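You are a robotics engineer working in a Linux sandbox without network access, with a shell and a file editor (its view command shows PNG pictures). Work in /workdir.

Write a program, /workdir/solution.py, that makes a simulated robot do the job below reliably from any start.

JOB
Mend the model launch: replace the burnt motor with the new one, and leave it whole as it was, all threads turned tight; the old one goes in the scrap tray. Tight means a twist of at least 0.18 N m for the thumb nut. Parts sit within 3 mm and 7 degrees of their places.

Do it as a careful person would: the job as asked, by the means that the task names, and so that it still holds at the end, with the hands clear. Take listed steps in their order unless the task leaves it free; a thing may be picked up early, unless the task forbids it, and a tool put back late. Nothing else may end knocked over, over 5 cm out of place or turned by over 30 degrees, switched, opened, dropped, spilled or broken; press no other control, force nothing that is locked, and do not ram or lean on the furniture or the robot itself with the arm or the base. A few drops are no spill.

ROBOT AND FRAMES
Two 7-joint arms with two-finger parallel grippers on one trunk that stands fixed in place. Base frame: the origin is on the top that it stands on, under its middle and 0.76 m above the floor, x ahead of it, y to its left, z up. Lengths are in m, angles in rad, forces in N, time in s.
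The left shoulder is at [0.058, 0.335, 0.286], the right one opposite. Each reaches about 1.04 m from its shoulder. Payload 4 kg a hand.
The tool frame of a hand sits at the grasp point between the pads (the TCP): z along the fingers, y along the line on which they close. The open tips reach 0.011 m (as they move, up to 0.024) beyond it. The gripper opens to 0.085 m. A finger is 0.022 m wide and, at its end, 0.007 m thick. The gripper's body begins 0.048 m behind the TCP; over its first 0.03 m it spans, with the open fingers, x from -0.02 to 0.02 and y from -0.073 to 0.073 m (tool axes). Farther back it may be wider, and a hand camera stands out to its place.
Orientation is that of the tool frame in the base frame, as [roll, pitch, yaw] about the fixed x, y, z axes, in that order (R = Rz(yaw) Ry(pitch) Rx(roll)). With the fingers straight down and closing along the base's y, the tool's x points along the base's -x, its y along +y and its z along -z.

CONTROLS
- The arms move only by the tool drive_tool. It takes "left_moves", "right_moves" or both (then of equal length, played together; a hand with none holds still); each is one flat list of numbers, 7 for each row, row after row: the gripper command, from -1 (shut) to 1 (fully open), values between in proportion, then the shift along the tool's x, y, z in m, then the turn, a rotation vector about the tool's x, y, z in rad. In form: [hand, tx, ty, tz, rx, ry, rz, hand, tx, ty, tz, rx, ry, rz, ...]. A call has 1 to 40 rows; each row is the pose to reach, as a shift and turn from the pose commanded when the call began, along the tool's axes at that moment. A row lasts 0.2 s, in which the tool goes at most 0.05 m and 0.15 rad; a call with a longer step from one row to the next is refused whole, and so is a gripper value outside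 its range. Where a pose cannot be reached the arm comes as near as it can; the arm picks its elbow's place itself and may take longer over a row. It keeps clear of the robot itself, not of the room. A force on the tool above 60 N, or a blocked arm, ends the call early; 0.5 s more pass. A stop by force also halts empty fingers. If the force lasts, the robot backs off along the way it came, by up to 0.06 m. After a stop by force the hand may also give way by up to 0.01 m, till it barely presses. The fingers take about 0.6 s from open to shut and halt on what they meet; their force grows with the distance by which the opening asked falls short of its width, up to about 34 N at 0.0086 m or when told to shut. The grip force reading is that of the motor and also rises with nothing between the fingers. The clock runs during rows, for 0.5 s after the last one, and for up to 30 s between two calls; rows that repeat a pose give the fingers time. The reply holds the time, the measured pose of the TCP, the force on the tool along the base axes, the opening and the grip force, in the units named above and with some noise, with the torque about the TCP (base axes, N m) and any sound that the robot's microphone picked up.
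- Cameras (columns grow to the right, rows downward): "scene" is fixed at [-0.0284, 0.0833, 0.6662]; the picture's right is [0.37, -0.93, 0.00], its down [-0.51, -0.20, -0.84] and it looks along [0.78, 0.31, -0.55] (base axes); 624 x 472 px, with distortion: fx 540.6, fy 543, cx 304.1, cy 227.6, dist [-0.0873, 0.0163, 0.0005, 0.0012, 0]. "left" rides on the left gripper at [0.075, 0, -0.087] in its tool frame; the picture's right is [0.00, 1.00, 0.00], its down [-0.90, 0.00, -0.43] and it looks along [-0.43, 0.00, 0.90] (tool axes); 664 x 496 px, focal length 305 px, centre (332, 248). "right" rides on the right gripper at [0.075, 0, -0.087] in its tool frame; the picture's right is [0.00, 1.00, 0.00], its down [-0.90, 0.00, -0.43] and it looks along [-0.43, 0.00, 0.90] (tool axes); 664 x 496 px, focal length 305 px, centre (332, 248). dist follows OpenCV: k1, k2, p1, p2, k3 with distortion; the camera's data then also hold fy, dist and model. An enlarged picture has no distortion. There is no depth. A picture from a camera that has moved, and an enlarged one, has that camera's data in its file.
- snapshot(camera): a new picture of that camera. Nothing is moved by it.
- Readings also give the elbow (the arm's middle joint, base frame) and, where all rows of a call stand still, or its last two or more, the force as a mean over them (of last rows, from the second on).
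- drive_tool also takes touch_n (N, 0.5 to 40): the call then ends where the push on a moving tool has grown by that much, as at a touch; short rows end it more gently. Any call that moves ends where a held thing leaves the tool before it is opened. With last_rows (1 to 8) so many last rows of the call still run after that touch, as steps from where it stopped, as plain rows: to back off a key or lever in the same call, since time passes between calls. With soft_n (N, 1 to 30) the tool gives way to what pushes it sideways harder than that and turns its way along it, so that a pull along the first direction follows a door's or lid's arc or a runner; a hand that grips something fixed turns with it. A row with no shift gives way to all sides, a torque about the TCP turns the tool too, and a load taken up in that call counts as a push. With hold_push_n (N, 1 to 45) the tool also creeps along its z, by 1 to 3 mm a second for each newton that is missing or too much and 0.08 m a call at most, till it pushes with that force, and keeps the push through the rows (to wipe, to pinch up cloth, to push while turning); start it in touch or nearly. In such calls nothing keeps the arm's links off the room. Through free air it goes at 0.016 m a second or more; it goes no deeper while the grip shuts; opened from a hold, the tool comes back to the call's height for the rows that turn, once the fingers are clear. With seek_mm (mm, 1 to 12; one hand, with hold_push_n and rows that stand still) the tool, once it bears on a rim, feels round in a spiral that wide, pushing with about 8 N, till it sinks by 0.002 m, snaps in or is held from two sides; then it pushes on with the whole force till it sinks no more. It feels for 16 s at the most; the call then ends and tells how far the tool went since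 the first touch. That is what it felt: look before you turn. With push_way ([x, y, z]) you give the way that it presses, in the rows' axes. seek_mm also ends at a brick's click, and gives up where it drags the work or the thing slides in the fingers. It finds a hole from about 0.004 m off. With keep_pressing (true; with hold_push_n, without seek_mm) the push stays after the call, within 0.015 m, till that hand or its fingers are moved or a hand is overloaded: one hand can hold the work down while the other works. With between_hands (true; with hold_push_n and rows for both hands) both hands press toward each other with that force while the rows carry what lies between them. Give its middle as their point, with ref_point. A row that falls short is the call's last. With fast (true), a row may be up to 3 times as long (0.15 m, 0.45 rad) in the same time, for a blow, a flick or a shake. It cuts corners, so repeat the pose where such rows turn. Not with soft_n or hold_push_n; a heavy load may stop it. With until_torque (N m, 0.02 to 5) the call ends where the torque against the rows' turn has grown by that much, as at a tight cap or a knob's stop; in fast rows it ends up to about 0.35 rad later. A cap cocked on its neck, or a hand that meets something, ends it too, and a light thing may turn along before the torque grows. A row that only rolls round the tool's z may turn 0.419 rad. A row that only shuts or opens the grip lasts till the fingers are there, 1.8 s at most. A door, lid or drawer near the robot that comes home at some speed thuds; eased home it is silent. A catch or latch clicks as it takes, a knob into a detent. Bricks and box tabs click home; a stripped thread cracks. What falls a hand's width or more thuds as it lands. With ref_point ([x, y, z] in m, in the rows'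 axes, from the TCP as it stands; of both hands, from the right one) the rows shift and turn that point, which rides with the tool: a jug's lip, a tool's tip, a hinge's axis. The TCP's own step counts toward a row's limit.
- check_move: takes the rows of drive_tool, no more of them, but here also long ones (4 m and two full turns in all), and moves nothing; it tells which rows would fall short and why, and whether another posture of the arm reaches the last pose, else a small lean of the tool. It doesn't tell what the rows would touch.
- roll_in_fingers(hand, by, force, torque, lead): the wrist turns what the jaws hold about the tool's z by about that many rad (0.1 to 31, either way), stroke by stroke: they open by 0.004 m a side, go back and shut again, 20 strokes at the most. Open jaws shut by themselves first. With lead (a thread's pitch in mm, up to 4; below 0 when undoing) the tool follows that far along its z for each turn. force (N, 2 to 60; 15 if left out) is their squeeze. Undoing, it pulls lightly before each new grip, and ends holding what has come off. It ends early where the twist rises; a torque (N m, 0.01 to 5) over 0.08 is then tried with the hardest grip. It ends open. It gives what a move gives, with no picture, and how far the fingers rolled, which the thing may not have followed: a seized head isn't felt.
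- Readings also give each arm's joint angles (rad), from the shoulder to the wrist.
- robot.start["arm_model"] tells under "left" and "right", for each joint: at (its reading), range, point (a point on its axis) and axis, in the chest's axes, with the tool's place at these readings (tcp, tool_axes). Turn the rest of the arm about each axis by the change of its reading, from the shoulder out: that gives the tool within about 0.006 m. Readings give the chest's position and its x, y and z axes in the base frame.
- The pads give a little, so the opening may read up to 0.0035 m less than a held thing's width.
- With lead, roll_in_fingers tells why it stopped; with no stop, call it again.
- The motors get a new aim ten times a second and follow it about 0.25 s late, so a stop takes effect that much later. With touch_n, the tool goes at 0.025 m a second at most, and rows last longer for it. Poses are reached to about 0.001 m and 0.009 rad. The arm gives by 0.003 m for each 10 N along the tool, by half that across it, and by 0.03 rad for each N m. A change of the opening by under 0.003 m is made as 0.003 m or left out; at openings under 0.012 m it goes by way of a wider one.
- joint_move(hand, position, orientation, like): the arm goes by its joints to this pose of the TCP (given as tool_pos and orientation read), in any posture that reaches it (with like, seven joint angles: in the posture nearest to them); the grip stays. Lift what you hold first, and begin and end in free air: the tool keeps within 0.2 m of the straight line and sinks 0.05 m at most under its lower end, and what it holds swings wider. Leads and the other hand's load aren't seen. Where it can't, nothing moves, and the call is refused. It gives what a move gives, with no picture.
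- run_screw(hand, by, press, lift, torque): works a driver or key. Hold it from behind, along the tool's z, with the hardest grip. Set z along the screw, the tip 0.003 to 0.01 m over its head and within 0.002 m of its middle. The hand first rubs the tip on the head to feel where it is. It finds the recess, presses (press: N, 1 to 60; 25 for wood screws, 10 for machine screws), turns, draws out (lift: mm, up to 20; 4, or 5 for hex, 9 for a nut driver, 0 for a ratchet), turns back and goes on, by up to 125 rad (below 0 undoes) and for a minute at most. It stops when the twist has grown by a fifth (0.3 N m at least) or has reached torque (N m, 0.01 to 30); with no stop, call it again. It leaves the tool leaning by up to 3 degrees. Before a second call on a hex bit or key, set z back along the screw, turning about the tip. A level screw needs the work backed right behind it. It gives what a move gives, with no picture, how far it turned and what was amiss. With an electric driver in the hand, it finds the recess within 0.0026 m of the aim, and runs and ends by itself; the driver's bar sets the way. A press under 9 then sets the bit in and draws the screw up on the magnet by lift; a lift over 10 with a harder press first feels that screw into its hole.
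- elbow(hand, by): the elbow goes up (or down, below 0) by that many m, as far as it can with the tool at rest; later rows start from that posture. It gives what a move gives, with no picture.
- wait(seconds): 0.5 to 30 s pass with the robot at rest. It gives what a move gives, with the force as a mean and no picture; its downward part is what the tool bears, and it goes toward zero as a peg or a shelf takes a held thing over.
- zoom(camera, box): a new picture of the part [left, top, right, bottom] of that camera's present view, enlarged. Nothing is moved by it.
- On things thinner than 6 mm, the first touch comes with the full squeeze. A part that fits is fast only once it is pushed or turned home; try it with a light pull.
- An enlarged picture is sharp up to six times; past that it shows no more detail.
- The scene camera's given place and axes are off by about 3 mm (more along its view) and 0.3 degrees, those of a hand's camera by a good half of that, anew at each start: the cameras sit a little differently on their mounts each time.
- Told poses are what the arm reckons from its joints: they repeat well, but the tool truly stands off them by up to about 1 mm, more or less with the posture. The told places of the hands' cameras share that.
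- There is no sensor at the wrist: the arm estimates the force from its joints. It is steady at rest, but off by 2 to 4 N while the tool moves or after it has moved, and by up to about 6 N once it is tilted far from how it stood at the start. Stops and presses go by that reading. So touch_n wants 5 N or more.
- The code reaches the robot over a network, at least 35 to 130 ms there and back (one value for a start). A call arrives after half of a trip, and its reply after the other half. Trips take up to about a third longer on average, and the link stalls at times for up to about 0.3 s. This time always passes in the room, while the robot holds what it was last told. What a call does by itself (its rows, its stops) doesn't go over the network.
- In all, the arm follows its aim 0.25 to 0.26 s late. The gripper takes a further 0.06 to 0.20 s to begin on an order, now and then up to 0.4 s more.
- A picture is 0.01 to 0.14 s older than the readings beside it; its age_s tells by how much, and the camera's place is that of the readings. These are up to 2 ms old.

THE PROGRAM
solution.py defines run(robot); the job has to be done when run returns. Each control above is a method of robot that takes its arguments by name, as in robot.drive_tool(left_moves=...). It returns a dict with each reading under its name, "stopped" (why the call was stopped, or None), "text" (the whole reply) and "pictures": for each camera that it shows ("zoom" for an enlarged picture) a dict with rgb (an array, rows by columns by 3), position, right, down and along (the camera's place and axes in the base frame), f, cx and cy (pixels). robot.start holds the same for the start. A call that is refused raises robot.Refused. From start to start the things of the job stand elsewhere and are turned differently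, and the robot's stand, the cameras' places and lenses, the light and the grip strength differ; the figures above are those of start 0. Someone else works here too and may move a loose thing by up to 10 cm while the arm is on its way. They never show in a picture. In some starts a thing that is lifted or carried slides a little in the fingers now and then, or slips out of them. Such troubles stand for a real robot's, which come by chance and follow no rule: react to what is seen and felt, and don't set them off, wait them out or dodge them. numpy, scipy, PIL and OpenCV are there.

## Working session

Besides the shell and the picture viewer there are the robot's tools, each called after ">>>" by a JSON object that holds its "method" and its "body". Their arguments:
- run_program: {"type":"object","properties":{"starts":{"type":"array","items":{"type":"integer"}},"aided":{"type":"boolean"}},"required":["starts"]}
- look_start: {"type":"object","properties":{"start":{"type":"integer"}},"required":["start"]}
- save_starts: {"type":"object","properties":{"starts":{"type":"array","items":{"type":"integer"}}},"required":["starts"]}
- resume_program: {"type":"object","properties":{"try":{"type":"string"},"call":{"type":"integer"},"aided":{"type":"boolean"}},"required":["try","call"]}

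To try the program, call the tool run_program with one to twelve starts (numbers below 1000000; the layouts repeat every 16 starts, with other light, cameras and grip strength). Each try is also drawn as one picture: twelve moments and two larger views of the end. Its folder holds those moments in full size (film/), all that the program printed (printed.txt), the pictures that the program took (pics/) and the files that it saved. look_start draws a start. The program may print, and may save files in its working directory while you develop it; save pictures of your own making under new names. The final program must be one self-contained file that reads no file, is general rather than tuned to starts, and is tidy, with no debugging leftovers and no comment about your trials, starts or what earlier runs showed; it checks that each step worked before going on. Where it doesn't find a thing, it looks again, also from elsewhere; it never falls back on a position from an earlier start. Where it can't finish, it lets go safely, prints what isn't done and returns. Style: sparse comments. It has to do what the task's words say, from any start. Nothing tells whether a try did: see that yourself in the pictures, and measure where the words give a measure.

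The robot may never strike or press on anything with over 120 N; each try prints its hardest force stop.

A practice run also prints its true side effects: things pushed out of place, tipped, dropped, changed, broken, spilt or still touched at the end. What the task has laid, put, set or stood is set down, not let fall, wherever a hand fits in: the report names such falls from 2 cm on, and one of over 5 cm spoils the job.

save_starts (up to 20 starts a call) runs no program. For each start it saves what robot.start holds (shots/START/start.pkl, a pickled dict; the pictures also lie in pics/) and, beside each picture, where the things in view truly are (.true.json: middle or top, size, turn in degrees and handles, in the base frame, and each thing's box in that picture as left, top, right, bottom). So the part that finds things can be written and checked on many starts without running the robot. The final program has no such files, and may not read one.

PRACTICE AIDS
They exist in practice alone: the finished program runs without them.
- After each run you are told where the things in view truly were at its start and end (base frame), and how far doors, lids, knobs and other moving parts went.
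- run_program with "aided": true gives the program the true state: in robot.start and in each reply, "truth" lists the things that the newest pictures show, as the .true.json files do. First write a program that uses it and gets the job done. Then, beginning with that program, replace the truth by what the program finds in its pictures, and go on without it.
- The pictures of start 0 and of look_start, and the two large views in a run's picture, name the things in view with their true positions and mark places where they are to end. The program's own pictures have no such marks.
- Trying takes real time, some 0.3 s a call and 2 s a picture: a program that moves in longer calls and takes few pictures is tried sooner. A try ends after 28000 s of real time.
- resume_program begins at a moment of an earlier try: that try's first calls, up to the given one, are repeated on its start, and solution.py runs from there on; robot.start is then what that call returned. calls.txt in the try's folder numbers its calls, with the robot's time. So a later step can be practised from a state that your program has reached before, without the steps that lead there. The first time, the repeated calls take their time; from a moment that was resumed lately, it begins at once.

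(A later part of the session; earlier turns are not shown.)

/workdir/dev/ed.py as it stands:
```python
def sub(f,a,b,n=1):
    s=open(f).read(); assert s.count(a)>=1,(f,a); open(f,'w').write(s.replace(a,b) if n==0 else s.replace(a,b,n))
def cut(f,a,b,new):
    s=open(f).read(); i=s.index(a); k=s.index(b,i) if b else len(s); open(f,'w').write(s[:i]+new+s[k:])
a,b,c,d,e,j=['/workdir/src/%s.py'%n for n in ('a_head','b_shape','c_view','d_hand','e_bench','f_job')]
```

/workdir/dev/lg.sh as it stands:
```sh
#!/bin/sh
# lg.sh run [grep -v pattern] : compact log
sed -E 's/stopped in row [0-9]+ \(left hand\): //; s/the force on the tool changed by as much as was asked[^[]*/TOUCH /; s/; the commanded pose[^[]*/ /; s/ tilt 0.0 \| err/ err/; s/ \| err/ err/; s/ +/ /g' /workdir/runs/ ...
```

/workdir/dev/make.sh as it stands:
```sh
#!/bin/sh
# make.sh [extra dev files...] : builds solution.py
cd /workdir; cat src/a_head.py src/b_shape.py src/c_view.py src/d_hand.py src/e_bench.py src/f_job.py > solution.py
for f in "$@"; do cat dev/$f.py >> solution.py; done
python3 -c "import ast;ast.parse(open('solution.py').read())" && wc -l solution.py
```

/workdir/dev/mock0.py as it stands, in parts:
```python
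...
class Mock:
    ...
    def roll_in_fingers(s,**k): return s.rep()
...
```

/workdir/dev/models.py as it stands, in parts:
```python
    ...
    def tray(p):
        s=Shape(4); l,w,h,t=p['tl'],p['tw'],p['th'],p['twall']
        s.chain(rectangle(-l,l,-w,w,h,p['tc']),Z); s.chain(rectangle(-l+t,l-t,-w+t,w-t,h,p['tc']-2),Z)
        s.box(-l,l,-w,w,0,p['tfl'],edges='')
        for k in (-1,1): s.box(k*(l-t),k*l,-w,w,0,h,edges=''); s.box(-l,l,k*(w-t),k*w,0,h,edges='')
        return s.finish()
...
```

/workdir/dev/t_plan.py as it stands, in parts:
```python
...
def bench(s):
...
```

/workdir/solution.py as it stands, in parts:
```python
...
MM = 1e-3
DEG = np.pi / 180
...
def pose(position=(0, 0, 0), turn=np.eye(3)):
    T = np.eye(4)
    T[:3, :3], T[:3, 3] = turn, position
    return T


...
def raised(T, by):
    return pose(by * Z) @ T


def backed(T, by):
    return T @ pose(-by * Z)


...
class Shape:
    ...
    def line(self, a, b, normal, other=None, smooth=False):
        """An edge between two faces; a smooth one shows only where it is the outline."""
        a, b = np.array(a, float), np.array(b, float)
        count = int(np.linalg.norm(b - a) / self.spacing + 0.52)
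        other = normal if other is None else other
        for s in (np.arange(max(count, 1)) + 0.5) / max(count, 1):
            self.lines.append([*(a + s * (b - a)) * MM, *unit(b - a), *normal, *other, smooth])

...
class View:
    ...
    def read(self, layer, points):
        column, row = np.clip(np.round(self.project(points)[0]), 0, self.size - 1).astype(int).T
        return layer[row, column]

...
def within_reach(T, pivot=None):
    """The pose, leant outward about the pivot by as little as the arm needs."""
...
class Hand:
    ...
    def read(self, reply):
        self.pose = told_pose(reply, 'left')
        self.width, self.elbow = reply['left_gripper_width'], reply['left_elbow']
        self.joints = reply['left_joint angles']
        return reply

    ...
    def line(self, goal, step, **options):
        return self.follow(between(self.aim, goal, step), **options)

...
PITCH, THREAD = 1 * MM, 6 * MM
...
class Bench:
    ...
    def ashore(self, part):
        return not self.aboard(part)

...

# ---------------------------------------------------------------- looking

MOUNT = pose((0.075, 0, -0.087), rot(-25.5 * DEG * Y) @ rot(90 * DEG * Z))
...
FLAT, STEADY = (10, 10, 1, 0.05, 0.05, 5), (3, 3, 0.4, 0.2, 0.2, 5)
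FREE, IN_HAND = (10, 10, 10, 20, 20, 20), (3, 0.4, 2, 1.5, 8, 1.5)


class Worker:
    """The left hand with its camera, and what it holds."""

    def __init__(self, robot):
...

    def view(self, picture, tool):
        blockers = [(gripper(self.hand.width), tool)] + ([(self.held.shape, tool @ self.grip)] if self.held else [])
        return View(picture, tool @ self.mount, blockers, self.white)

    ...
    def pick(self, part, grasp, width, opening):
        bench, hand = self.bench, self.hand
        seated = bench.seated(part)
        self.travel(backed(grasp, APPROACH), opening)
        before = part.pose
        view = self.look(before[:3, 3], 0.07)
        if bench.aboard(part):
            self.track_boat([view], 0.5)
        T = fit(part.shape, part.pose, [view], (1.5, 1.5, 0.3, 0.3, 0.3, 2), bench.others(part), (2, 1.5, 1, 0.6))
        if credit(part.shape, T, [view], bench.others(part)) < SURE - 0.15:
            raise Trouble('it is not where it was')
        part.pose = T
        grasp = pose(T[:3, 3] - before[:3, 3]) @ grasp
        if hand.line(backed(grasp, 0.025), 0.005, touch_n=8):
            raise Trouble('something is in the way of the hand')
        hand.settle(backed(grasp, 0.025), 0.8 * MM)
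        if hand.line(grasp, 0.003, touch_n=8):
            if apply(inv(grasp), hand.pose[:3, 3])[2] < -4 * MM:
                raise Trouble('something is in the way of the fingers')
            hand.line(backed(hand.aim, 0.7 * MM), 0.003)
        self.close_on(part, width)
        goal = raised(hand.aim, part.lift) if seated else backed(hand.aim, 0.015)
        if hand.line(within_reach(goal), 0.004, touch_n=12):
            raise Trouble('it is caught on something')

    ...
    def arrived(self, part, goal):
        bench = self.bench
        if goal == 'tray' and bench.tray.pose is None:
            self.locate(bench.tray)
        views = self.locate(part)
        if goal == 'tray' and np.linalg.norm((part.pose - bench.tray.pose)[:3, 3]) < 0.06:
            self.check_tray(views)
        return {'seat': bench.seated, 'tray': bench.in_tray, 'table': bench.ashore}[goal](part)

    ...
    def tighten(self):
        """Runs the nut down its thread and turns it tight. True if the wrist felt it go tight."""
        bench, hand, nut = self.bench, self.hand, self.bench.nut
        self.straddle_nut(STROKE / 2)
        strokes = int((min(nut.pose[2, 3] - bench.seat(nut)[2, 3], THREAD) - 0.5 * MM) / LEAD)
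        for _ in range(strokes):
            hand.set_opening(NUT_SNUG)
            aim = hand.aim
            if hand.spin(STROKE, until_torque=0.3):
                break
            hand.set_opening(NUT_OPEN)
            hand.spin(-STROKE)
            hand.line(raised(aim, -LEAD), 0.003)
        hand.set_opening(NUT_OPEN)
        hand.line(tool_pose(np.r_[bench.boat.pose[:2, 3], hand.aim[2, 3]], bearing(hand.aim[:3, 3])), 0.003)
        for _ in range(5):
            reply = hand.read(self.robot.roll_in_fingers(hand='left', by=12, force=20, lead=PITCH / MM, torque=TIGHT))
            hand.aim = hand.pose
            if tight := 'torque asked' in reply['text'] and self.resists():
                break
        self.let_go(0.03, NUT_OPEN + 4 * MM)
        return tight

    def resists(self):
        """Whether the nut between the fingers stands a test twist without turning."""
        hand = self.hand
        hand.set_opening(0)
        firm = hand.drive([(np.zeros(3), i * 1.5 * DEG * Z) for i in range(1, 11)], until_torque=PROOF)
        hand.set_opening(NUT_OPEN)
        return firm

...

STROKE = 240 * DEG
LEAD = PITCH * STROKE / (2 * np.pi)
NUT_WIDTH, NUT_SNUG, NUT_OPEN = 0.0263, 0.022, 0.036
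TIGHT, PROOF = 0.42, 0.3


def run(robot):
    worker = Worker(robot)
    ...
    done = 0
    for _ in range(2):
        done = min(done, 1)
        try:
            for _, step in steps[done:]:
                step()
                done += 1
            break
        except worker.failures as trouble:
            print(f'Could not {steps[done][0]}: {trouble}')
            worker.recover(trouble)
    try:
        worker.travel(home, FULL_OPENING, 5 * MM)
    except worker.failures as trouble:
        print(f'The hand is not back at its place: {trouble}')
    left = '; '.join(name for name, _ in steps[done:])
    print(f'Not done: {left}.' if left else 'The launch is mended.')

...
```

```bash
cd /workdir && dev/lg.sh 027_start167 150 | grep -v "locate" | awk '$1+0>640 || $1 !~ /^[0-9]/' | sed -n 7,80p | grep -v "feel_grip"; ls runs/027_start167; head -3 runs/027_start167/readings.txt; tail -3 runs/027_start167/calls.txt
```

```text
 665.5 #284 spot -> 0.19 at (870.1 335.9 -1.0) yaw 53.9 tilt 110.7 err (167.4 -119.0 -57.0) tyaw -152.0 ttilt 90 [15s]
 690.4 #290 spot -> 0.23 at (744.8 310.5 24.2) yaw -41.8 tilt 129.4 err (42.7 -154.9 -34.4) tyaw -152.0 ttilt 90 [14s]
 714.0 #296 spot -> 0.29 at (800.9 241.4 -10.3) yaw -126.8 tilt 90.5 err (89.4 -225.6 -65.6) tyaw -152.0 ttilt 90 [14s]
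 736.6 #302 spot -> 0.28 at (804.9 269.7 -7.0) yaw 141.4 tilt 122.3 err (92.0 -186.6 -62.1) tyaw -152.0 ttilt 90 [15s]
 736.6 #302 pick new motor (706.5 451.9 63.4) lean 35 wrist [ 69. -67.] width 30 open 39 gap 1.1
 758.4 #304 track_boat -> True n1 0.78 at (720.0 495.2 -20.6) yaw 3.5 err (-0.3 0.1 -0.6) tyaw 3.0 ttilt 0 
 764.2 #308 close_on -> width 29.9 grip (2.3 0.0 20.4) credit 0.84 
 765.6 #309 put seat
 773.5 #312 STOP drive_tool TOUCH [0.5761, 0.3506, 0.019] [-1.7, -0.5, 2.6] [0.225, 0.993, -0.106, 1.47, 0.768, 1.073, 0.7] 
 773.5 #312 lower -> True aim (575.6 350.1 18.5) lean 35 wrist [ 60. -44.] off (0.5 0.5 0.5) 
 783.9 #319 spot -> 0.87 at (575.7 360.2 0.5) yaw 67.1 tilt 90.0 err (-0.3 0.2 -1.0) tyaw 117.0 ttilt 90 
 783.9 #319 pick new motor (576.4 348.4 12.3) lean 45 wrist [ 68. -37.] width 30 open 39 gap 4.4
 802.5 #328 close_on -> width 29.9 grip (-0.6 0.0 16.7) credit 0.82 
 804.0 #329 put seat
 814.6 #333 lower -> True aim (580.2 342.0 9.0) lean 36 wrist [ 82. 146.] off (0.2 -0.3 -0.5) 
 825.1 #340 spot -> 0.93 at (575.3 348.8 -8.7) yaw -56.3 err (-0.6 0.5 -0.7) tyaw -56.0 ttilt 180 
 825.1 #340 pick new motor (574.5 350.0 7.9) lean 5 wrist [ 35. -67.] width 30 open 39 gap 4.4
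 836.6 #345 close_on -> width 29.9 grip (-0.3 0.0 16.9) credit 0.79 
 838.0 #346 put seat
 844.9 #350 track_boat -> True n1 0.83 at (719.5 494.8 -20.3) yaw 3.6 err (-0.8 -0.2 -0.3) tyaw 3.0 ttilt 0 
 850.9 #353 STOP drive_tool TOUCH [0.7549, 0.4978, 0.0631] [-1.1, -1.2, 2.7] [-0.325, 1.201, -0.318, 0.621, 0.302, 1.281, 0.077] 
 850.9 #353 lower -> True aim (754.2 496.9 61.7) lean 4 wrist [ 72. -10.] off (0.7 0.9 1.4) 
 859.3 #360 track_boat -> True n2 0.73 at (719.2 494.9 -20.4) yaw 3.7 err (-1.1 -0.1 -0.4) tyaw 3.0 ttilt 0 
 859.3 #360 spot -> 0.92 at (754.8 497.7 44.3) yaw 3.6 tilt 0.1 err (-0.7 0.2 -1.7) tyaw 4.0 ttilt 180 
 859.3 #360 bring motor clamp -> seat ========
 867.8 #364 spot -> 1.07 at (659.8 365.3 -16.1) yaw -40.9 tilt 180.0 err (-0.2 0.3 -1.1) tyaw -41.0 ttilt 0 
 867.8 #364 pick motor clamp (659.8 365.3 5.1) lean 0 wrist [ 52. -44.] width 20 open 29 gap 3.7
 877.3 #369 close_on -> width 20.1 grip (-0.1 0.0 21.2) credit 0.98 
 878.8 #370 put seat
 885.0 #373 DRILL drop motor clamp (-0.4 -7.9 135.3)
motor clamp: drill
 885.0 #373 recover Dropped('drill')
 897.1 #382 track_boat -> True n3 0.76 at (719.6 495.1 -20.5) yaw 3.7 err (-0.7 0.1 -0.5) tyaw 3.0 ttilt 0 
 897.1 #382 spot -> 0.88 at (709.5 462.2 35.3) yaw 0.7 tilt 88.6 err (-0.5 0.2 -0.7) tyaw 1.0 ttilt 90 
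 897.1 #382 pick motor clamp (713.9 467.8 57.1) lean 0 wrist [69. 64.] width 74 open 79 gap -0.3
 905.2 #384 track_boat -> True n1 0.83 at (719.4 495.2 -20.3) yaw 3.7 err (-1.0 0.2 -0.3) tyaw 3.0 ttilt 0 
 915.8 #392 close_on -> width 59.7 grip (-7.4 -2.1 23.3) credit 0.98 
 917.2 #393 put seat
 919.5 #395 STOP drive_tool the held thing left the tool [0.7033, 0.4498, 0.1064] [-0.9, -1.5, 1.7] [-0.319, 1.026, -0.37, 0.887, 0.333, 1.265, -1.297
motor clamp: the part slipped out of the fingers
 919.5 #395 recover Dropped('the part slipped out of the fingers')
 933.4 #405 track_boat -> True n3 0.71 at (709.4 493.1 -20.4) yaw -4.0 err (-1.0 -0.0 -0.4) tyaw -4.0 ttilt 0 
 933.4 #405 spot -> 0.90 at (697.3 461.3 30.7) yaw -5.3 tilt 0.8 err (-0.7 0.3 -0.3) tyaw -5.0 ttilt 180 
 933.4 #405 drag motor clamp
 933.4 #405 dragging -> (694.7 462.3 59.3) lean 8 wrist [71. 68.] (39.9 -2.8 -0.0) gap 2.5 
 959.4 #412 STOP drive_tool TOUCH [0.6948, 0.4629, 0.0608] [-2.0, -0.9, 2.5] [-0.127, 1.093, 0.393, 0.885, -0.494, 1.295, -1.018] 
 971.7 #420 track_boat -> True n2 0.79 at (709.2 492.9 -20.5) yaw -4.0 err (-1.1 -0.1 -0.5) tyaw -4.0 ttilt 0 
 971.7 #420 spot -> 0.96 at (733.1 457.5 29.8) yaw -5.2 tilt 178.9 err (-0.9 -0.5 -1.2) tyaw -5.0 ttilt 180 
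 971.7 #420 pick motor clamp (733.2 458.0 39.6) lean 5 wrist [ 76. -109.] width 80 open 85 gap 0.8
 981.5 #422 track_boat -> True n1 0.76 at (709.7 493.6 -21.1) yaw -3.9 err (-0.6 0.5 -1.2) tyaw -4.0 ttilt 0 
motor clamp: the fingertips bear on something
 987.0 #425 recover Trouble('the fingertips bear on something')
 994.5 #431 track_boat -> True n2 0.83 at (708.7 493.1 -21.1) yaw -3.9 err (-1.6 0.0 -1.1) tyaw -4.0 ttilt 0 
 994.5 #431 spot -> 0.77 at (733.3 458.2 30.5) yaw -4.9 tilt 0.7 err (0.3 0.2 -0.5) tyaw -5.0 ttilt 180 
 994.5 #431 pick motor clamp (733.3 458.2 40.4) lean 0 wrist [72. 75.] width 80 open 85 gap 1.1
1000.4 #433 track_boat -> True n1 0.81 at (709.5 492.9 -20.5) yaw -3.9 err (-0.9 -0.2 -0.5) tyaw -4.0 ttilt 0 
1010.2 #441 close_on -> width 80.1 grip (0.5 0.0 9.3) credit 0.95 
1011.6 #442 put seat
1018.4 #445 lower -> True aim (650.0 354.8 -4.9) lean 1 wrist [47. 40.] off (0.3 -0.3 -0.7) 
1027.3 #452 spot -> 1.10 at (651.0 355.3 -15.4) yaw -48.6 tilt 0.1 err (0.0 0.3 -0.4) tyaw -49.0 ttilt 180 
1027.3 #452 pick motor clamp (650.0 356.4 5.7) lean 5 wrist [ 44. -57.] width 20 open 29 gap 3.7
1043.5 #462 close_on -> width 20.1 grip (-0.4 0.0 20.9) credit 0.98 
1044.9 #463 put seat
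1049.5 #467 track_boat -> True n1 0.86 at (709.8 493.0 -20.6) yaw -3.8 err (-0.5 -0.0 -0.6) tyaw -4.0 ttilt 0 
1059.0 #472 STOP drive_tool TOUCH [0.7135, 0.4931, 0.0828] [-1.6, -1.3, 2.2] [-0.377, 1.03, -0.302, 0.949, 0.262, 1.103, 0.19] 
calls.txt
data.pkl
film
film.png
log.txt
pics
printed.txt
readings.txt
solution.py
1 5.0 drive_tool [0.6598, 0.4396, 0.3298] [-3.14, 0.002, 1.574] F[-0.9, -0.7, 0.9] T[-0.17, -0.04, -0.01] w0.0852 g0.1 q[-0.061, 0.805, 0.433, 0.593, -0.316, 1.784, -1.272] e[0.364, 0.3538, 0.575] 
3 9.9 drive_tool [0.6599, 0.3703, 0.3289] [-3.14, -0.002, -1.169] F[-0.4, -3.1, 0.5] T[0.28, 0.0, -0.01] w0.0852 g0.1 q[-0.087, 0.761, -0.054, 0.66, 0.037, 1.719, 1.223] e[0.3479, 0.3611, 0.5911] 
4 11.1 drive_tool [0.6603, 0.3602, 0.3299] [-3.138, 0.003, -1.576] F[0.4, -1.0, 0.3] T[-0.01, 0.35, 0.08] w0.0852 g0.0 q[-0.091, 0.764, -0.127, 0.656, 0.093, 1.723, 1.588] e[0.3489, 0.3619, 0.59] 
621 1453.8 s drive_tool
622 1454.0 s zoom
623 1460.7 s drive_tool
```

```bash
cd /workdir && dev/lg.sh 027_start167 190 | grep -A3 "^ 915.8"; sed -n '/^39[0-6] /p' runs/027_start167/readings.txt | cut -c1-150; grep -h "feel_grip -> False" runs/02[67]*/log.txt | wc -l;  grep -h "feel_grip -> True" runs/02[67]*/log.txt | wc -l; cat dev/show.py
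```

```text
 915.8 #392 close_on -> width 59.7 grip (-7.4 -2.1 23.3) credit 0.98 
 917.2 #393 put seat
 917.2 #394 feel_grip -> False grip (-7.4 -2.1 23.3) at (706.3 462.3 40.8) yaw 0.3 tilt 88.4 err (7.3 0.3 -0.2) tyaw 6.0 ttilt 89 
 919.5 #395 STOP drive_tool the held thing left the tool [0.7033, 0.4498, 0.1064] [-0.9, -1.5, 1.7] [-0.319, 1.026, -0.37, 0.887, 0.333, 1.265, -1.297] left joints allow a turn about the too
390 913.1 drive_tool [0.7125, 0.4677, 0.0575] [3.14, 0.002, 1.307] F[-0.9, -0.9, -0.2] T[0.35, 0.17, -0.11] w0.0653 g0.1 q[-0.339, 1.124, -0.375, 0.83
391 914.8 drive_tool [0.713, 0.4687, 0.0589] [3.138, 0.0, 1.319] F[0.6, -0.3, 2.2] T[0.17, -0.12, 0.29] w0.06 g19.4 q[-0.339, 1.122, -0.374, 0.836, 0.
392 915.8 drive_tool [0.713, 0.4691, 0.0592] [3.135, -0.002, 1.332] F[0.5, -0.2, 2.0] T[0.18, -0.15, 0.63] w0.0597 g38.4 q[-0.339, 1.119, -0.37, 0.843
393 917.2 drive_tool [0.7102, 0.4691, 0.064] [3.142, 0.005, 1.325] F[-1.6, 0.0, -10.4] T[0.19, -0.28, 0.32] w0.0585 g33.5 q[-0.342, 1.112, -0.372, 0.8
395 919.5 drive_tool [0.7033, 0.4498, 0.1064] [3.133, -0.005, 1.318] F[-0.9, -1.5, 1.7] T[0.23, -0.02, -0.11] w0.0 g32.9 q[-0.319, 1.026, -0.37, 0.887
396 920.5 drive_tool [0.7037, 0.4498, 0.1061] [3.135, -0.005, 1.318] F[-1.4, -1.7, 2.1] T[0.22, -0.02, 0.0] w0.01 g0.1 q[-0.319, 1.03, -0.37, 0.881, 0
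18
433
# show.py run n1 n2 ... : pictures with these call numbers (nearest at or before)
from common import *
D=load(sys.argv[1]); ims=[]; lab=[]
for n in map(int,sys.argv[2:]):
    d=[d for d in D if d['n']<=n][-1]; ims.append((255*(d['rgb']/255.)**.7).astype(np.uint8)); lab.append(f"{d['n']} {d['tag']}")
sheet(ims,min(3,len(ims)),labels=lab,maxw=1600)
```

```bash
cd /workdir && export OMP_NUM_THREADS=1 OPENBLAS_NUM_THREADS=1 && python3 - <<'EOF'
import sys; sys.path.insert(0,'dev')
from ed import *
sub(j,"""        goal = raised(hand.aim, part.lift) if seated else backed(hand.aim, 0.015)
        if hand.line(within_reach(goal), 0.004, touch_n=12):
""","""        goal = within_reach(raised(hand.aim, part.lift) if seated else backed(hand.aim, 0.015))
        if hand.line(goal, 0.004, touch_n=12) or goal[2, 3] - hand.pose[2, 3] > 4 * MM:
""")
sub(j,"if goal == 'tray' and np.linalg.norm((part.pose - bench.tray.pose)[:3, 3]) < 0.06:","if goal == 'tray' and bench.ashore(part):")
sub(j,"""STROKE = 240 * DEG
LEAD = PITCH * STROKE / (2 * np.pi)
NUT_WIDTH, NUT_SNUG, NUT_OPEN = 0.0263, 0.022, 0.036
TIGHT, PROOF = 0.42, 0.3


""","")
sub(j,"""# ---------------------------------------------------------------- looking
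""","""# ---------------------------------------------------------------- the work
""")
sub(j,"""FREE, IN_HAND = (10, 10, 10, 20, 20, 20), (3, 0.4, 2, 1.5, 8, 1.5)
""","""FREE, IN_HAND = (10, 10, 10, 20, 20, 20), (3, 0.4, 2, 1.5, 8, 1.5)
STROKE = 240 * DEG
LEAD = PITCH * STROKE / (2 * np.pi)
NUT_WIDTH, NUT_SNUG, NUT_OPEN = 0.0263, 0.022, 0.036
TIGHT_TORQUE, PROOF_TORQUE = 0.42, 0.3
""")
sub(j,"""            reply = hand.read(self.robot.roll_in_fingers(hand='left', by=12, force=20, lead=PITCH / MM, torque=TIGHT))
            hand.aim = hand.pose
""","""            reply = self.robot.roll_in_fingers(hand='left', by=12, force=20, lead=PITCH / MM, torque=TIGHT_TORQUE)
            hand.read(reply)
            hand.aim = hand.pose
""")
sub(j,"until_torque=PROOF)","until_torque=PROOF_TORQUE)")
sub(j,"""        except worker.failures as trouble:
            print(f'Could not""","""        except Exception as trouble:
            print(f'Could not""")
sub(j,"""    def view(self, picture, tool):
""","""    # ------------------------------------------------------------ looking

    def view(self, picture, tool):
""")
EOF
dev/make.sh; awk 'length>120{print FILENAME": "FNR": "length}' solution.py; python3 -m pyflakes solution.py 2>&1 | head; python3 -m pycodestyle --max-line-length=120 solution.py 2>&1 | head -20; grep -h "roll_in" runs/027_start15[6-8]/log.txt | cut -c1-600
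```

```text
1680 solution.py
python3.13: No module named pyflakes
python3.13: No module named pycodestyle
 915.8 #451   STOP roll_in_fingers None [0.6933, 0.4649, 0.0918] [-1.6, -0.6, -2.1] [-0.353, 1.031, -0.368, 0.927, 0.332, 1.23, 2.421] fingers rolled: 12.008 | strokes: 5
 941.8 #452   STOP roll_in_fingers the twist at the wrist rose to the torque asked for [0.6936, 0.4645, 0.091] [0.0, 0.8, -1.6] [-0.237, 1.007, -0.061, 0.927, 0.049, 1.213, 0.946] fingers rolled: 2.286 | strokes: 3 | stopped: the twist at the wrist rose to the torque asked for
 920.4 #454   STOP roll_in_fingers the twist at the wrist rose to the torque asked for [0.7284, 0.4577, 0.0919] [-0.3, 0.3, -0.4] [-0.168, 1.094, 0.075, 0.726, -0.068, 1.318, 1.866] fingers rolled: 5.515 | strokes: 4 | stopped: the twist at the wrist rose to the torque asked for
 788.0 #413   STOP roll_in_fingers None [0.7142, 0.5037, 0.0989] [2.0, 0.4, 0.4] [-0.384, 1.112, -0.412, 0.728, 0.377, 1.349, 2.429] fingers rolled: 12.008 | strokes: 5
 845.3 #414   STOP roll_in_fingers None [0.7138, 0.5035, 0.0975] [0.4, 0.2, 0.8] [-0.353, 1.107, -0.295, 0.714, 0.262, 1.351, 1.909] fingers rolled: 12.008 | strokes: 5
 904.5 #415   STOP roll_in_fingers None [0.7136, 0.5037, 0.0967] [0.0, 0.3, -0.2] [-0.319, 1.096, -0.178, 0.723, 0.154, 1.335, 1.389] fingers rolled: 12.008 | strokes: 5
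 931.6 #416   STOP roll_in_fingers the twist at the wrist rose to the torque asked for [0.7137, 0.5034, 0.0968] [0.2, -0.9, -0.5] [-0.213, 1.084, 0.168, 0.735, -0.161, 1.333, -0.422] fingers rolled: 2.094 | strokes: 3 | stopped: the twist at the wrist rose to the torque asked for
```

```bash
cd /workdir && dev/lg.sh 027_start158 170 | tail -28; sed -n '/^40[0-9] /p;/^41[0-9] /p;/^42[0-2] /p' runs/027_start158/readings.txt | sed 's/q\[.*,\([^,]*\)\] e.*/q7 \1/' | cut -c1-170
```

```text
 712.5 #393 lower -> True aim (714.6 503.7 99.3) lean 0 wrist [ 77. -12.] off (-0.5 -0.2 -0.1) 
 715.0 #395 locate thumb nut
 720.7 #400 track_boat -> True n2 0.76 at (713.6 503.8 -19.7) yaw -4.8 err (-0.7 0.5 0.3) tyaw -5.0 ttilt 0 
 720.7 #400 spot -> 1.01 at (713.8 503.4 82.6) yaw 176.6 err (-0.2 0.5 -0.9) tyaw 26.0 ttilt 0 
 720.7 #400 tighten 
 725.4 #402 track_boat -> True n1 0.80 at (713.9 503.6 -19.9) yaw -4.9 err (-0.4 0.3 0.1) tyaw -5.0 ttilt 0 
 736.4 #410 STOP drive_tool the torque grew by the amount asked [0.7138, 0.5035, 0.0999] [0.1, -0.6, -0.3] [-0.204, 1.082, 0.183, 0.731, -0.168, 1.342, -1.014] 
 788.0 #413 STOP roll_in_fingers None [0.7142, 0.5037, 0.0989] [2.0, 0.4, 0.4] [-0.384, 1.112, -0.412, 0.728, 0.377, 1.349, 2.429] fingers rolled: 12.008 | strokes: 5
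 845.3 #414 STOP roll_in_fingers None [0.7138, 0.5035, 0.0975] [0.4, 0.2, 0.8] [-0.353, 1.107, -0.295, 0.714, 0.262, 1.351, 1.909] fingers rolled: 12.008 | strokes: 5
 904.5 #415 STOP roll_in_fingers None [0.7136, 0.5037, 0.0967] [0.0, 0.3, -0.2] [-0.319, 1.096, -0.178, 0.723, 0.154, 1.335, 1.389] fingers rolled: 12.008 | strokes: 5
 931.6 #416 STOP roll_in_fingers the twist at the wrist rose to the torque asked for [0.7137, 0.5034, 0.0968] [0.2, -0.9, -0.5] [-0.213, 1.084, 0.168, 0.735, -0.161, 1.33
 933.7 #418 STOP drive_tool the torque grew by the amount asked [0.7137, 0.5034, 0.0969] [1.0, -0.7, -1.6] [-0.213, 1.084, 0.164, 0.733, -0.157, 1.337, -0.405] 
 934.6 #419 resists -> True 
 937.0 #421 tighten -> True 
 937.0 #421 locate thumb nut
 942.4 #426 track_boat -> True n2 0.81 at (713.9 503.6 -19.9) yaw -5.0 err (-0.5 0.3 0.1) tyaw -5.0 ttilt 0 
 942.4 #426 spot -> 1.02 at (713.8 503.6 77.0) yaw 4.4 err (-0.2 0.6 -0.5) tyaw -25.0 ttilt 0 
 942.4 #426 locate motor clamp
 949.1 #430 track_boat -> True n2 0.82 at (713.9 503.7 -19.9) yaw -4.8 err (-0.5 0.4 0.1) tyaw -5.0 ttilt 0 
 949.1 #430 spot -> 0.99 at (718.7 503.3 61.8) yaw -4.9 err (-0.3 0.3 -0.2) tyaw -5.0 ttilt 180 
 949.1 #430 locate new motor
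 956.5 #434 track_boat -> True n2 0.82 at (713.5 503.8 -20.0) yaw -4.8 err (-0.8 0.5 0.1) tyaw -5.0 ttilt 0 
 956.5 #434 spot -> 0.81 at (749.9 501.1 45.3) yaw -4.7 err (-0.7 0.5 0.3) tyaw -5.0 ttilt 180 
 956.5 #434 bring burnt motor -> tray ========
 956.5 #434 locate burnt motor
 965.2 #438 spot -> 0.88 at (897.2 334.1 -5.1) yaw -5.1 err (0.6 0.4 -1.1) tyaw -5.0 ttilt 0 
The launch is mended.
 978.0 #440 END
401 725.4 drive_tool [0.7139, 0.504, 0.129] [3.14, -0.002, 0.197] F[1.4, -2.5, 0.9] T[0.24, 0.3, -0.06] w0.0363 g0.0 q7  -0.115
403 726.3 drive_tool [0.7139, 0.5024, 0.1184] [3.14, -0.002, 0.201] F[1.3, -0.1, 0.6] T[-0.08, 0.23, -0.01] w0.0363 g0.0 q7  -0.124
404 727.0 drive_tool [0.7133, 0.5046, 0.1201] [3.14, -0.001, 0.21] F[0.3, -1.1, -0.5] T[0.09, 0.07, -0.14] w0.0363 g0.0 q7  -0.129
405 727.8 drive_tool [0.7139, 0.5031, 0.1189] [-3.138, 0.005, 0.198] F[1.1, -1.4, 0.4] T[0.01, 0.3, -0.16] w0.0363 g0.1 q7  -0.12
406 728.5 drive_tool [0.7148, 0.5041, 0.1198] [3.14, -0.002, 0.199] F[-0.2, 1.1, -0.7] T[-0.3, 0.03, -0.03] w0.0363 g0.1 q7  -0.119
407 730.5 drive_tool [0.7144, 0.5039, 0.0992] [3.14, -0.002, 0.199] F[-0.1, -1.5, -0.5] T[0.02, 0.13, -0.03] w0.0363 g0.0 q7  -0.127
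408 732.8 drive_tool [0.7145, 0.5034, 0.0992] [3.14, 0.005, 2.3] F[0.4, 0.0, 0.2] T[-0.01, 0.03, -0.15] w0.0363 g0.1 q7  -1.737
409 733.9 drive_tool [0.7145, 0.5032, 0.1001] [3.141, 0.005, 2.302] F[-1.3, -2.0, 0.8] T[0.06, 0.07, -0.27] w0.026 g20.6 q7  -1.74
410 736.4 drive_tool [0.7138, 0.5035, 0.0999] [-3.14, 0.002, 1.346] F[0.1, -0.6, -0.3] T[-0.14, 0.14, -0.04] w0.0252 g18.0 q7  -1.014
411 737.3 drive_tool [0.7138, 0.5036, 0.0999] [-3.14, 0.002, 1.346] F[0.8, -0.3, -0.6] T[-0.05, 0.1, -0.01] w0.0363 g0.1 q7  -1.014
412 739.5 drive_tool [0.7143, 0.5038, 0.0994] [-3.139, 0.0, 0.25] F[-0.1, -0.2, -0.4] T[-0.04, -0.05, -0.07] w0.0363 g0.1 q7  0.007
413 788.0 roll_in_fingers [0.7142, 0.5037, 0.0989] [-3.14, 0.003, -2.321] F[2.0, 0.4, 0.4] T[-0.16, 0.4, 0.04] w0.0407 g0.3 q7  2.429
414 845.3 roll_in_fingers [0.7138, 0.5035, 0.0975] [3.14, -0.007, -1.752] F[0.4, 0.2, 0.8] T[-0.24, 0.0, 0.05] w0.0407 g0.1 q7  1.909
415 904.5 roll_in_fingers [0.7136, 0.5037, 0.0967] [3.136, -0.008, -1.188] F[0.0, 0.3, -0.2] T[-0.31, 0.03, -0.18] w0.0407 g0.0 q7  1.389
416 931.6 roll_in_fingers [0.7137, 0.5034, 0.0968] [3.135, 0.007, 0.754] F[0.2, -0.9, -0.5] T[0.07, -0.02, 0.05] w0.0399 g0.0 q7  -0.422
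417 932.7 drive_tool [0.7137, 0.5034, 0.0969] [3.135, 0.007, 0.754] F[0.0, -0.9, -0.1] T[0.08, 0.01, 0.09] w0.0248 g41.6 q7  -0.422
418 933.7 drive_tool [0.7137, 0.5034, 0.0969] [3.137, 0.007, 0.735] F[1.0, -0.7, -1.6] T[0.14, 0.13, -0.13] w0.0248 g41.5 q7  -0.405
419 934.6 drive_tool [0.7137, 0.5033, 0.0968] [3.136, 0.007, 0.744] F[1.3, -1.2, -1.2] T[0.05, 0.17, 0.12] w0.0359 g0.1 q7  -0.414
420 935.6 drive_tool [0.7137, 0.5034, 0.0968] [3.136, 0.007, 0.744] F[1.1, -1.1, -1.2] T[0.06, 0.14, 0.12] w0.0399 g0.1 q7  -0.414
421 937.0 drive_tool [0.7136, 0.5038, 0.1278] [3.137, 0.006, 0.744] F[0.6, 0.0, -0.3] T[-0.16, 0.0, 0.02] w0.0399 g0.0 q7  -0.419
422 938.1 drive_tool [0.7225, 0.5299, 0.2216] [3.103, -0.035, 1.042] F[1.3, 0.4, -0.9] T[-0.13, 0.13, 0.14] w0.0399 g0.0 q7  -0.696
```

```bash
cd /workdir && dev/make.sh && grep -n "truth\|pickle\|open(\|_log\|DRILL" solution.py; python3 - <<'EOF'
import ast,re
src=open('/workdir/solution.py').read(); t=ast.parse(src)
names=set()
for n in ast.walk(t):
    if isinstance(n,(ast.FunctionDef,ast.ClassDef)): names.add(n.name)
for n in t.body:
    if isinstance(n,ast.Assign):
        for x in ast.walk(n.targets[0]):
            if isinstance(x,ast.Name): names.add(x.id)
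print('unused:',[n for n in names if len(re.findall(r'\b'+n+r'\b',src))<2])
EOF
cp solution.py old/solution_v20_clean.py
```

```text
1680 solution.py
unused: []
```

>>> {"method": "run_program", "body": {"starts": [200,201,202,203,204,205,206,207,208,209,210,211]}}

```text
start 200: the program ran to its end; ended at 689 s after 325 calls; force stops 0; side effects: none; picture: runs/028_start200/film.png
truly, at the start (base frame, m): launch hull middle [0.74, 0.468, 0.03], turned -7.0 degrees; new motor middle [0.664, 0.3, -0.008], turned 8.0 degrees; motor clamp middle [0.729, 0.47, 0.062], turned -7.0 degrees; thumb nut middle [0.724, 0.47, 0.075], turned -7.0 degrees; burnt motor middle [0.767, 0.465, 0.045], turned -7.0 degrees; scrap tray top [0.821, 0.284, -0.016], turned -155.0 degrees
truly, at the end (base frame, m): launch hull middle [0.74, 0.468, 0.03], turned -7.0 degrees; new motor middle [0.767, 0.465, 0.045], turned -7.0 degrees; motor clamp middle [0.729, 0.469, 0.062], turned -7.0 degrees; thumb nut middle [0.724, 0.47, 0.075], turned -171.0 degrees; burnt motor middle [0.829, 0.284, -0.004], turned -7.0 degrees; scrap tray top [0.821, 0.284, -0.016], turned -155.0 degrees
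motor clamp: the part slipped out of the fingers
The launch is mended.

start 201: the program ran to its end; ended at 615 s after 303 calls; force stops 0; side effects: none; picture: runs/028_start201/film.png
truly, at the start (base frame, m): launch hull middle [0.735, 0.463, 0.03], turned -5.0 degrees; new motor middle [0.68, 0.295, -0.008], turned -90.0 degrees; motor clamp middle [0.724, 0.464, 0.062], turned -5.0 degrees; thumb nut middle [0.719, 0.464, 0.075], turned -5.0 degrees; burnt motor middle [0.762, 0.46, 0.045], turned -5.0 degrees; scrap tray top [0.858, 0.263, -0.016], turned -3.0 degrees; launch leaflet middle [0.743, 0.704, 0.113], turned 6.0 degrees
truly, at the end (base frame, m): launch hull middle [0.734, 0.462, 0.03], turned -5.0 degrees; new motor middle [0.762, 0.46, 0.045], turned -5.0 degrees; motor clamp middle [0.724, 0.463, 0.062], turned -5.0 degrees; thumb nut middle [0.718, 0.464, 0.075], turned 100.0 degrees; burnt motor middle [0.866, 0.263, -0.004], turned -5.0 degrees; scrap tray top [0.858, 0.263, -0.016], turned -3.0 degrees; launch leaflet middle [0.743, 0.704, 0.113], turned 6.0 degrees
motor clamp: it is not where it was
The launch is mended.

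start 202: the program ran to its end; ended at 660 s after 261 calls; force stops 0; side effects: none; picture: runs/028_start202/film.png
truly, at the start (base frame, m): launch hull middle [0.726, 0.519, 0.03], turned -21.0 degrees; new motor middle [0.646, 0.313, -0.008], turned 132.0 degrees; motor clamp middle [0.716, 0.522, 0.062], turned -21.0 degrees; thumb nut middle [0.711, 0.524, 0.075], turned -21.0 degrees; burnt motor middle [0.752, 0.509, 0.045], turned -21.0 degrees; scrap tray top [0.83, 0.326, -0.016], turned 9.0 degrees; launch leaflet middle [0.743, 0.76, 0.113], turned 1.0 degrees
truly, at the end (base frame, m): launch hull middle [0.726, 0.518, 0.03], turned -20.0 degrees; new motor middle [0.752, 0.509, 0.045], turned -20.0 degrees; motor clamp middle [0.716, 0.523, 0.062], turned -20.0 degrees; thumb nut middle [0.711, 0.524, 0.075], turned -68.0 degrees; burnt motor middle [0.838, 0.325, -0.004], turned -5.0 degrees; scrap tray top [0.83, 0.326, -0.016], turned 9.0 degrees; launch leaflet middle [0.743, 0.76, 0.113], turned 1.0 degrees
The launch is mended.

start 203: the program ran to its end; ended at 729 s after 356 calls; force stops 0; side effects: none; picture: runs/028_start203/film.png
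truly, at the start (base frame, m): launch hull middle [0.727, 0.498, 0.03], turned 6.0 degrees; new motor middle [0.861, 0.338, -0.008], turned 107.0 degrees; motor clamp middle [0.716, 0.497, 0.062], turned 6.0 degrees; thumb nut middle [0.711, 0.496, 0.075], turned 6.0 degrees; burnt motor middle [0.755, 0.501, 0.045], turned 6.0 degrees; scrap tray top [0.598, 0.275, -0.016], turned -14.0 degrees; scrap tray middle [0.598, 0.275, -0.006], turned -14.0 degrees; launch leaflet middle [0.737, 0.751, 0.113], turned -2.0 degrees
truly, at the end (base frame, m): launch hull middle [0.726, 0.498, 0.03], turned 6.0 degrees; new motor middle [0.754, 0.501, 0.045], turned 6.0 degrees; motor clamp middle [0.715, 0.497, 0.062], turned 7.0 degrees; thumb nut middle [0.71, 0.496, 0.075], turned 18.0 degrees; burnt motor middle [0.605, 0.274, -0.004], turned -9.0 degrees; scrap tray top [0.598, 0.275, -0.016], turned -14.0 degrees; scrap tray middle [0.598, 0.275, -0.006], turned -14.0 degrees; launch leaflet middle [0.737, 0.751, 0.113], turned -2.0 degrees
new motor: it is not where it was
new motor: the fingers find no room at the new motor
new motor: the fingers find no room at the new motor
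Could not fit the new motor: the new motor could not be brought to the seat
The launch is mended.

start 204: the program ran to its end; ended at 630 s after 264 calls; force stops 0; side effects: none; picture: runs/028_start204/film.png
truly, at the start (base frame, m): launch hull middle [0.71, 0.462, 0.03], turned -4.0 degrees; new motor middle [0.608, 0.34, -0.008], turned -119.0 degrees; motor clamp middle [0.699, 0.462, 0.062], turned -4.0 degrees; thumb nut middle [0.694, 0.463, 0.075], turned -4.0 degrees; burnt motor middle [0.738, 0.46, 0.045], turned -4.0 degrees; scrap tray top [0.895, 0.293, -0.016], turned 37.0 degrees
truly, at the end (base frame, m): launch hull middle [0.71, 0.462, 0.03], turned -4.0 degrees; new motor middle [0.737, 0.46, 0.045], turned -4.0 degrees; motor clamp middle [0.699, 0.462, 0.062], turned -4.0 degrees; thumb nut middle [0.694, 0.463, 0.075], turned -173.0 degrees; burnt motor middle [0.902, 0.292, -0.004], turned -5.0 degrees; scrap tray top [0.895, 0.293, -0.016], turned 37.0 degrees
The launch is mended.

start 205: the program ran to its end; ended at 610 s after 296 calls; force stops 0; side effects: none; picture: runs/028_start205/film.png
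truly, at the start (base frame, m): launch hull middle [0.744, 0.46, 0.03], turned 6.0 degrees; new motor middle [0.597, 0.303, -0.008], turned 7.0 degrees; motor clamp middle [0.734, 0.459, 0.062], turned 6.0 degrees; thumb nut middle [0.729, 0.458, 0.075], turned 6.0 degrees; burnt motor middle [0.772, 0.463, 0.045], turned 6.0 degrees; scrap tray top [0.743, 0.293, -0.016], turned -81.0 degrees
truly, at the end (base frame, m): launch hull middle [0.744, 0.46, 0.03], turned 7.0 degrees; new motor middle [0.772, 0.463, 0.045], turned 7.0 degrees; motor clamp middle [0.734, 0.459, 0.062], turned 6.0 degrees; thumb nut middle [0.728, 0.458, 0.075], turned -160.0 degrees; burnt motor middle [0.75, 0.292, -0.004], turned -8.0 degrees; scrap tray top [0.743, 0.293, -0.016], turned -81.0 degrees
The launch is mended.

start 206: the program ran to its end; ended at 621 s after 297 calls; force stops 0; side effects: none; picture: runs/028_start206/film.png
truly, at the start (base frame, m): launch hull middle [0.73, 0.502, 0.03], turned -5.0 degrees; new motor middle [0.569, 0.276, -0.008], turned -27.0 degrees; motor clamp middle [0.719, 0.503, 0.062], turned -5.0 degrees; thumb nut middle [0.714, 0.503, 0.075], turned -5.0 degrees; burnt motor middle [0.758, 0.5, 0.045], turned -5.0 degrees; scrap tray top [0.897, 0.333, -0.016], turned -155.0 degrees; launch leaflet middle [0.742, 0.728, 0.113], turned 2.0 degrees
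truly, at the end (base frame, m): launch hull middle [0.73, 0.502, 0.03], turned -5.0 degrees; new motor middle [0.757, 0.5, 0.045], turned -5.0 degrees; motor clamp middle [0.719, 0.503, 0.062], turned -4.0 degrees; thumb nut middle [0.714, 0.503, 0.075], turned 70.0 degrees; burnt motor middle [0.906, 0.332, -0.004], turned -5.0 degrees; scrap tray top [0.897, 0.333, -0.016], turned -155.0 degrees; launch leaflet middle [0.742, 0.728, 0.113], turned 2.0 degrees
new motor: it is not where it was
The launch is mended.

start 207: the program ran to its end; ended at 598 s after 299 calls; force stops 0; side effects: none; picture: runs/028_start207/film.png
truly, at the start (base frame, m): launch hull middle [0.728, 0.471, 0.03], turned -12.0 degrees; new motor middle [0.728, 0.288, -0.008], turned -103.0 degrees; motor clamp middle [0.717, 0.473, 0.062], turned -12.0 degrees; thumb nut middle [0.712, 0.474, 0.075], turned -12.0 degrees; burnt motor middle [0.755, 0.465, 0.045], turned -12.0 degrees; scrap tray top [0.594, 0.287, -0.016], turned 161.0 degrees; launch leaflet middle [0.75, 0.732, 0.113], turned 1.0 degrees
truly, at the end (base frame, m): launch hull middle [0.728, 0.471, 0.03], turned -12.0 degrees; new motor middle [0.755, 0.466, 0.045], turned -12.0 degrees; motor clamp middle [0.718, 0.474, 0.062], turned -12.0 degrees; thumb nut middle [0.712, 0.475, 0.075], turned -154.0 degrees; burnt motor middle [0.601, 0.286, -0.004], turned -13.0 degrees; scrap tray top [0.594, 0.287, -0.016], turned 161.0 degrees; launch leaflet middle [0.75, 0.732, 0.113], turned 1.0 degrees
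The launch is mended.

start 208: the program ran to its end; ended at 619 s after 303 calls; force stops 0; side effects: none; picture: runs/028_start208/film.png
truly, at the start (base frame, m): launch hull middle [0.736, 0.475, 0.03], turned -17.0 degrees; new motor middle [0.61, 0.273, -0.008], turned -23.0 degrees; motor clamp middle [0.726, 0.478, 0.062], turned -17.0 degrees; thumb nut middle [0.721, 0.48, 0.075], turned -17.0 degrees; burnt motor middle [0.763, 0.467, 0.045], turned -17.0 degrees; scrap tray top [0.853, 0.287, -0.016], turned -4.0 degrees
truly, at the end (base frame, m): launch hull middle [0.736, 0.475, 0.03], turned -16.0 degrees; new motor middle [0.763, 0.468, 0.045], turned -16.0 degrees; motor clamp middle [0.726, 0.479, 0.062], turned -16.0 degrees; thumb nut middle [0.721, 0.48, 0.075], turned 23.0 degrees; burnt motor middle [0.861, 0.286, -0.004], turned -2.0 degrees; scrap tray top [0.853, 0.287, -0.016], turned -4.0 degrees
new motor: it is not where it was
The launch is mended.

start 209: the program ran to its end; ended at 657 s after 336 calls; force stops 0; side effects: none; picture: runs/028_start209/film.png
truly, at the start (base frame, m): launch hull middle [0.724, 0.462, 0.03], turned -17.0 degrees; new motor middle [0.608, 0.294, -0.008], turned 66.0 degrees; motor clamp middle [0.714, 0.465, 0.062], turned -17.0 degrees; thumb nut middle [0.709, 0.466, 0.075], turned -17.0 degrees; burnt motor middle [0.751, 0.454, 0.045], turned -17.0 degrees; scrap tray top [0.834, 0.275, -0.016], turned 12.0 degrees
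truly, at the end (base frame, m): launch hull middle [0.724, 0.462, 0.03], turned -17.0 degrees; new motor middle [0.751, 0.454, 0.045], turned -17.0 degrees; motor clamp middle [0.714, 0.465, 0.062], turned -17.0 degrees; thumb nut middle [0.709, 0.466, 0.075], turned -2.0 degrees; burnt motor middle [0.843, 0.274, -0.004], turned -2.0 degrees; scrap tray top [0.834, 0.275, -0.016], turned 12.0 degrees
new motor: it is not where it was
The launch is mended.

start 210: the program ran to its end; ended at 628 s after 282 calls; force stops 0; side effects: none; picture: runs/028_start210/film.png
truly, at the start (base frame, m): launch hull middle [0.751, 0.453, 0.03], turned 2.0 degrees; new motor middle [0.628, 0.283, -0.008], turned 114.0 degrees; motor clamp middle [0.74, 0.453, 0.062], turned 2.0 degrees; thumb nut middle [0.735, 0.453, 0.075], turned 2.0 degrees; burnt motor middle [0.779, 0.454, 0.045], turned 2.0 degrees; scrap tray top [0.891, 0.291, -0.016], turned -27.0 degrees
truly, at the end (base frame, m): launch hull middle [0.751, 0.453, 0.03], turned 2.0 degrees; new motor middle [0.779, 0.454, 0.045], turned 2.0 degrees; motor clamp middle [0.741, 0.453, 0.062], turned 2.0 degrees; thumb nut middle [0.735, 0.453, 0.075], turned 119.0 degrees; burnt motor middle [0.898, 0.292, -0.004], turned 2.0 degrees; scrap tray top [0.891, 0.291, -0.016], turned -27.0 degrees
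The launch is mended.

start 211: the program ran to its end; ended at 608 s after 294 calls; force stops 0; side effects: none; picture: runs/028_start211/film.png
truly, at the start (base frame, m): launch hull middle [0.701, 0.457, 0.03], turned -7.0 degrees; new motor middle [0.689, 0.306, -0.008], turned -126.0 degrees; motor clamp middle [0.691, 0.459, 0.062], turned -7.0 degrees; thumb nut middle [0.686, 0.459, 0.075], turned -7.0 degrees; burnt motor middle [0.729, 0.454, 0.045], turned -7.0 degrees; scrap tray top [0.837, 0.274, -0.016], turned -10.0 degrees; launch leaflet middle [0.747, 0.679, 0.113], turned -2.0 degrees
truly, at the end (base frame, m): launch hull middle [0.701, 0.458, 0.03], turned -7.0 degrees; new motor middle [0.729, 0.455, 0.045], turned -7.0 degrees; motor clamp middle [0.69, 0.459, 0.062], turned -7.0 degrees; thumb nut middle [0.685, 0.46, 0.075], turned 95.0 degrees; burnt motor middle [0.845, 0.273, -0.004], turned -8.0 degrees; scrap tray top [0.837, 0.274, -0.016], turned -10.0 degrees; launch leaflet middle [0.747, 0.679, 0.113], turned -2.0 degrees
motor clamp: the fingers missed it
The launch is mended.
```

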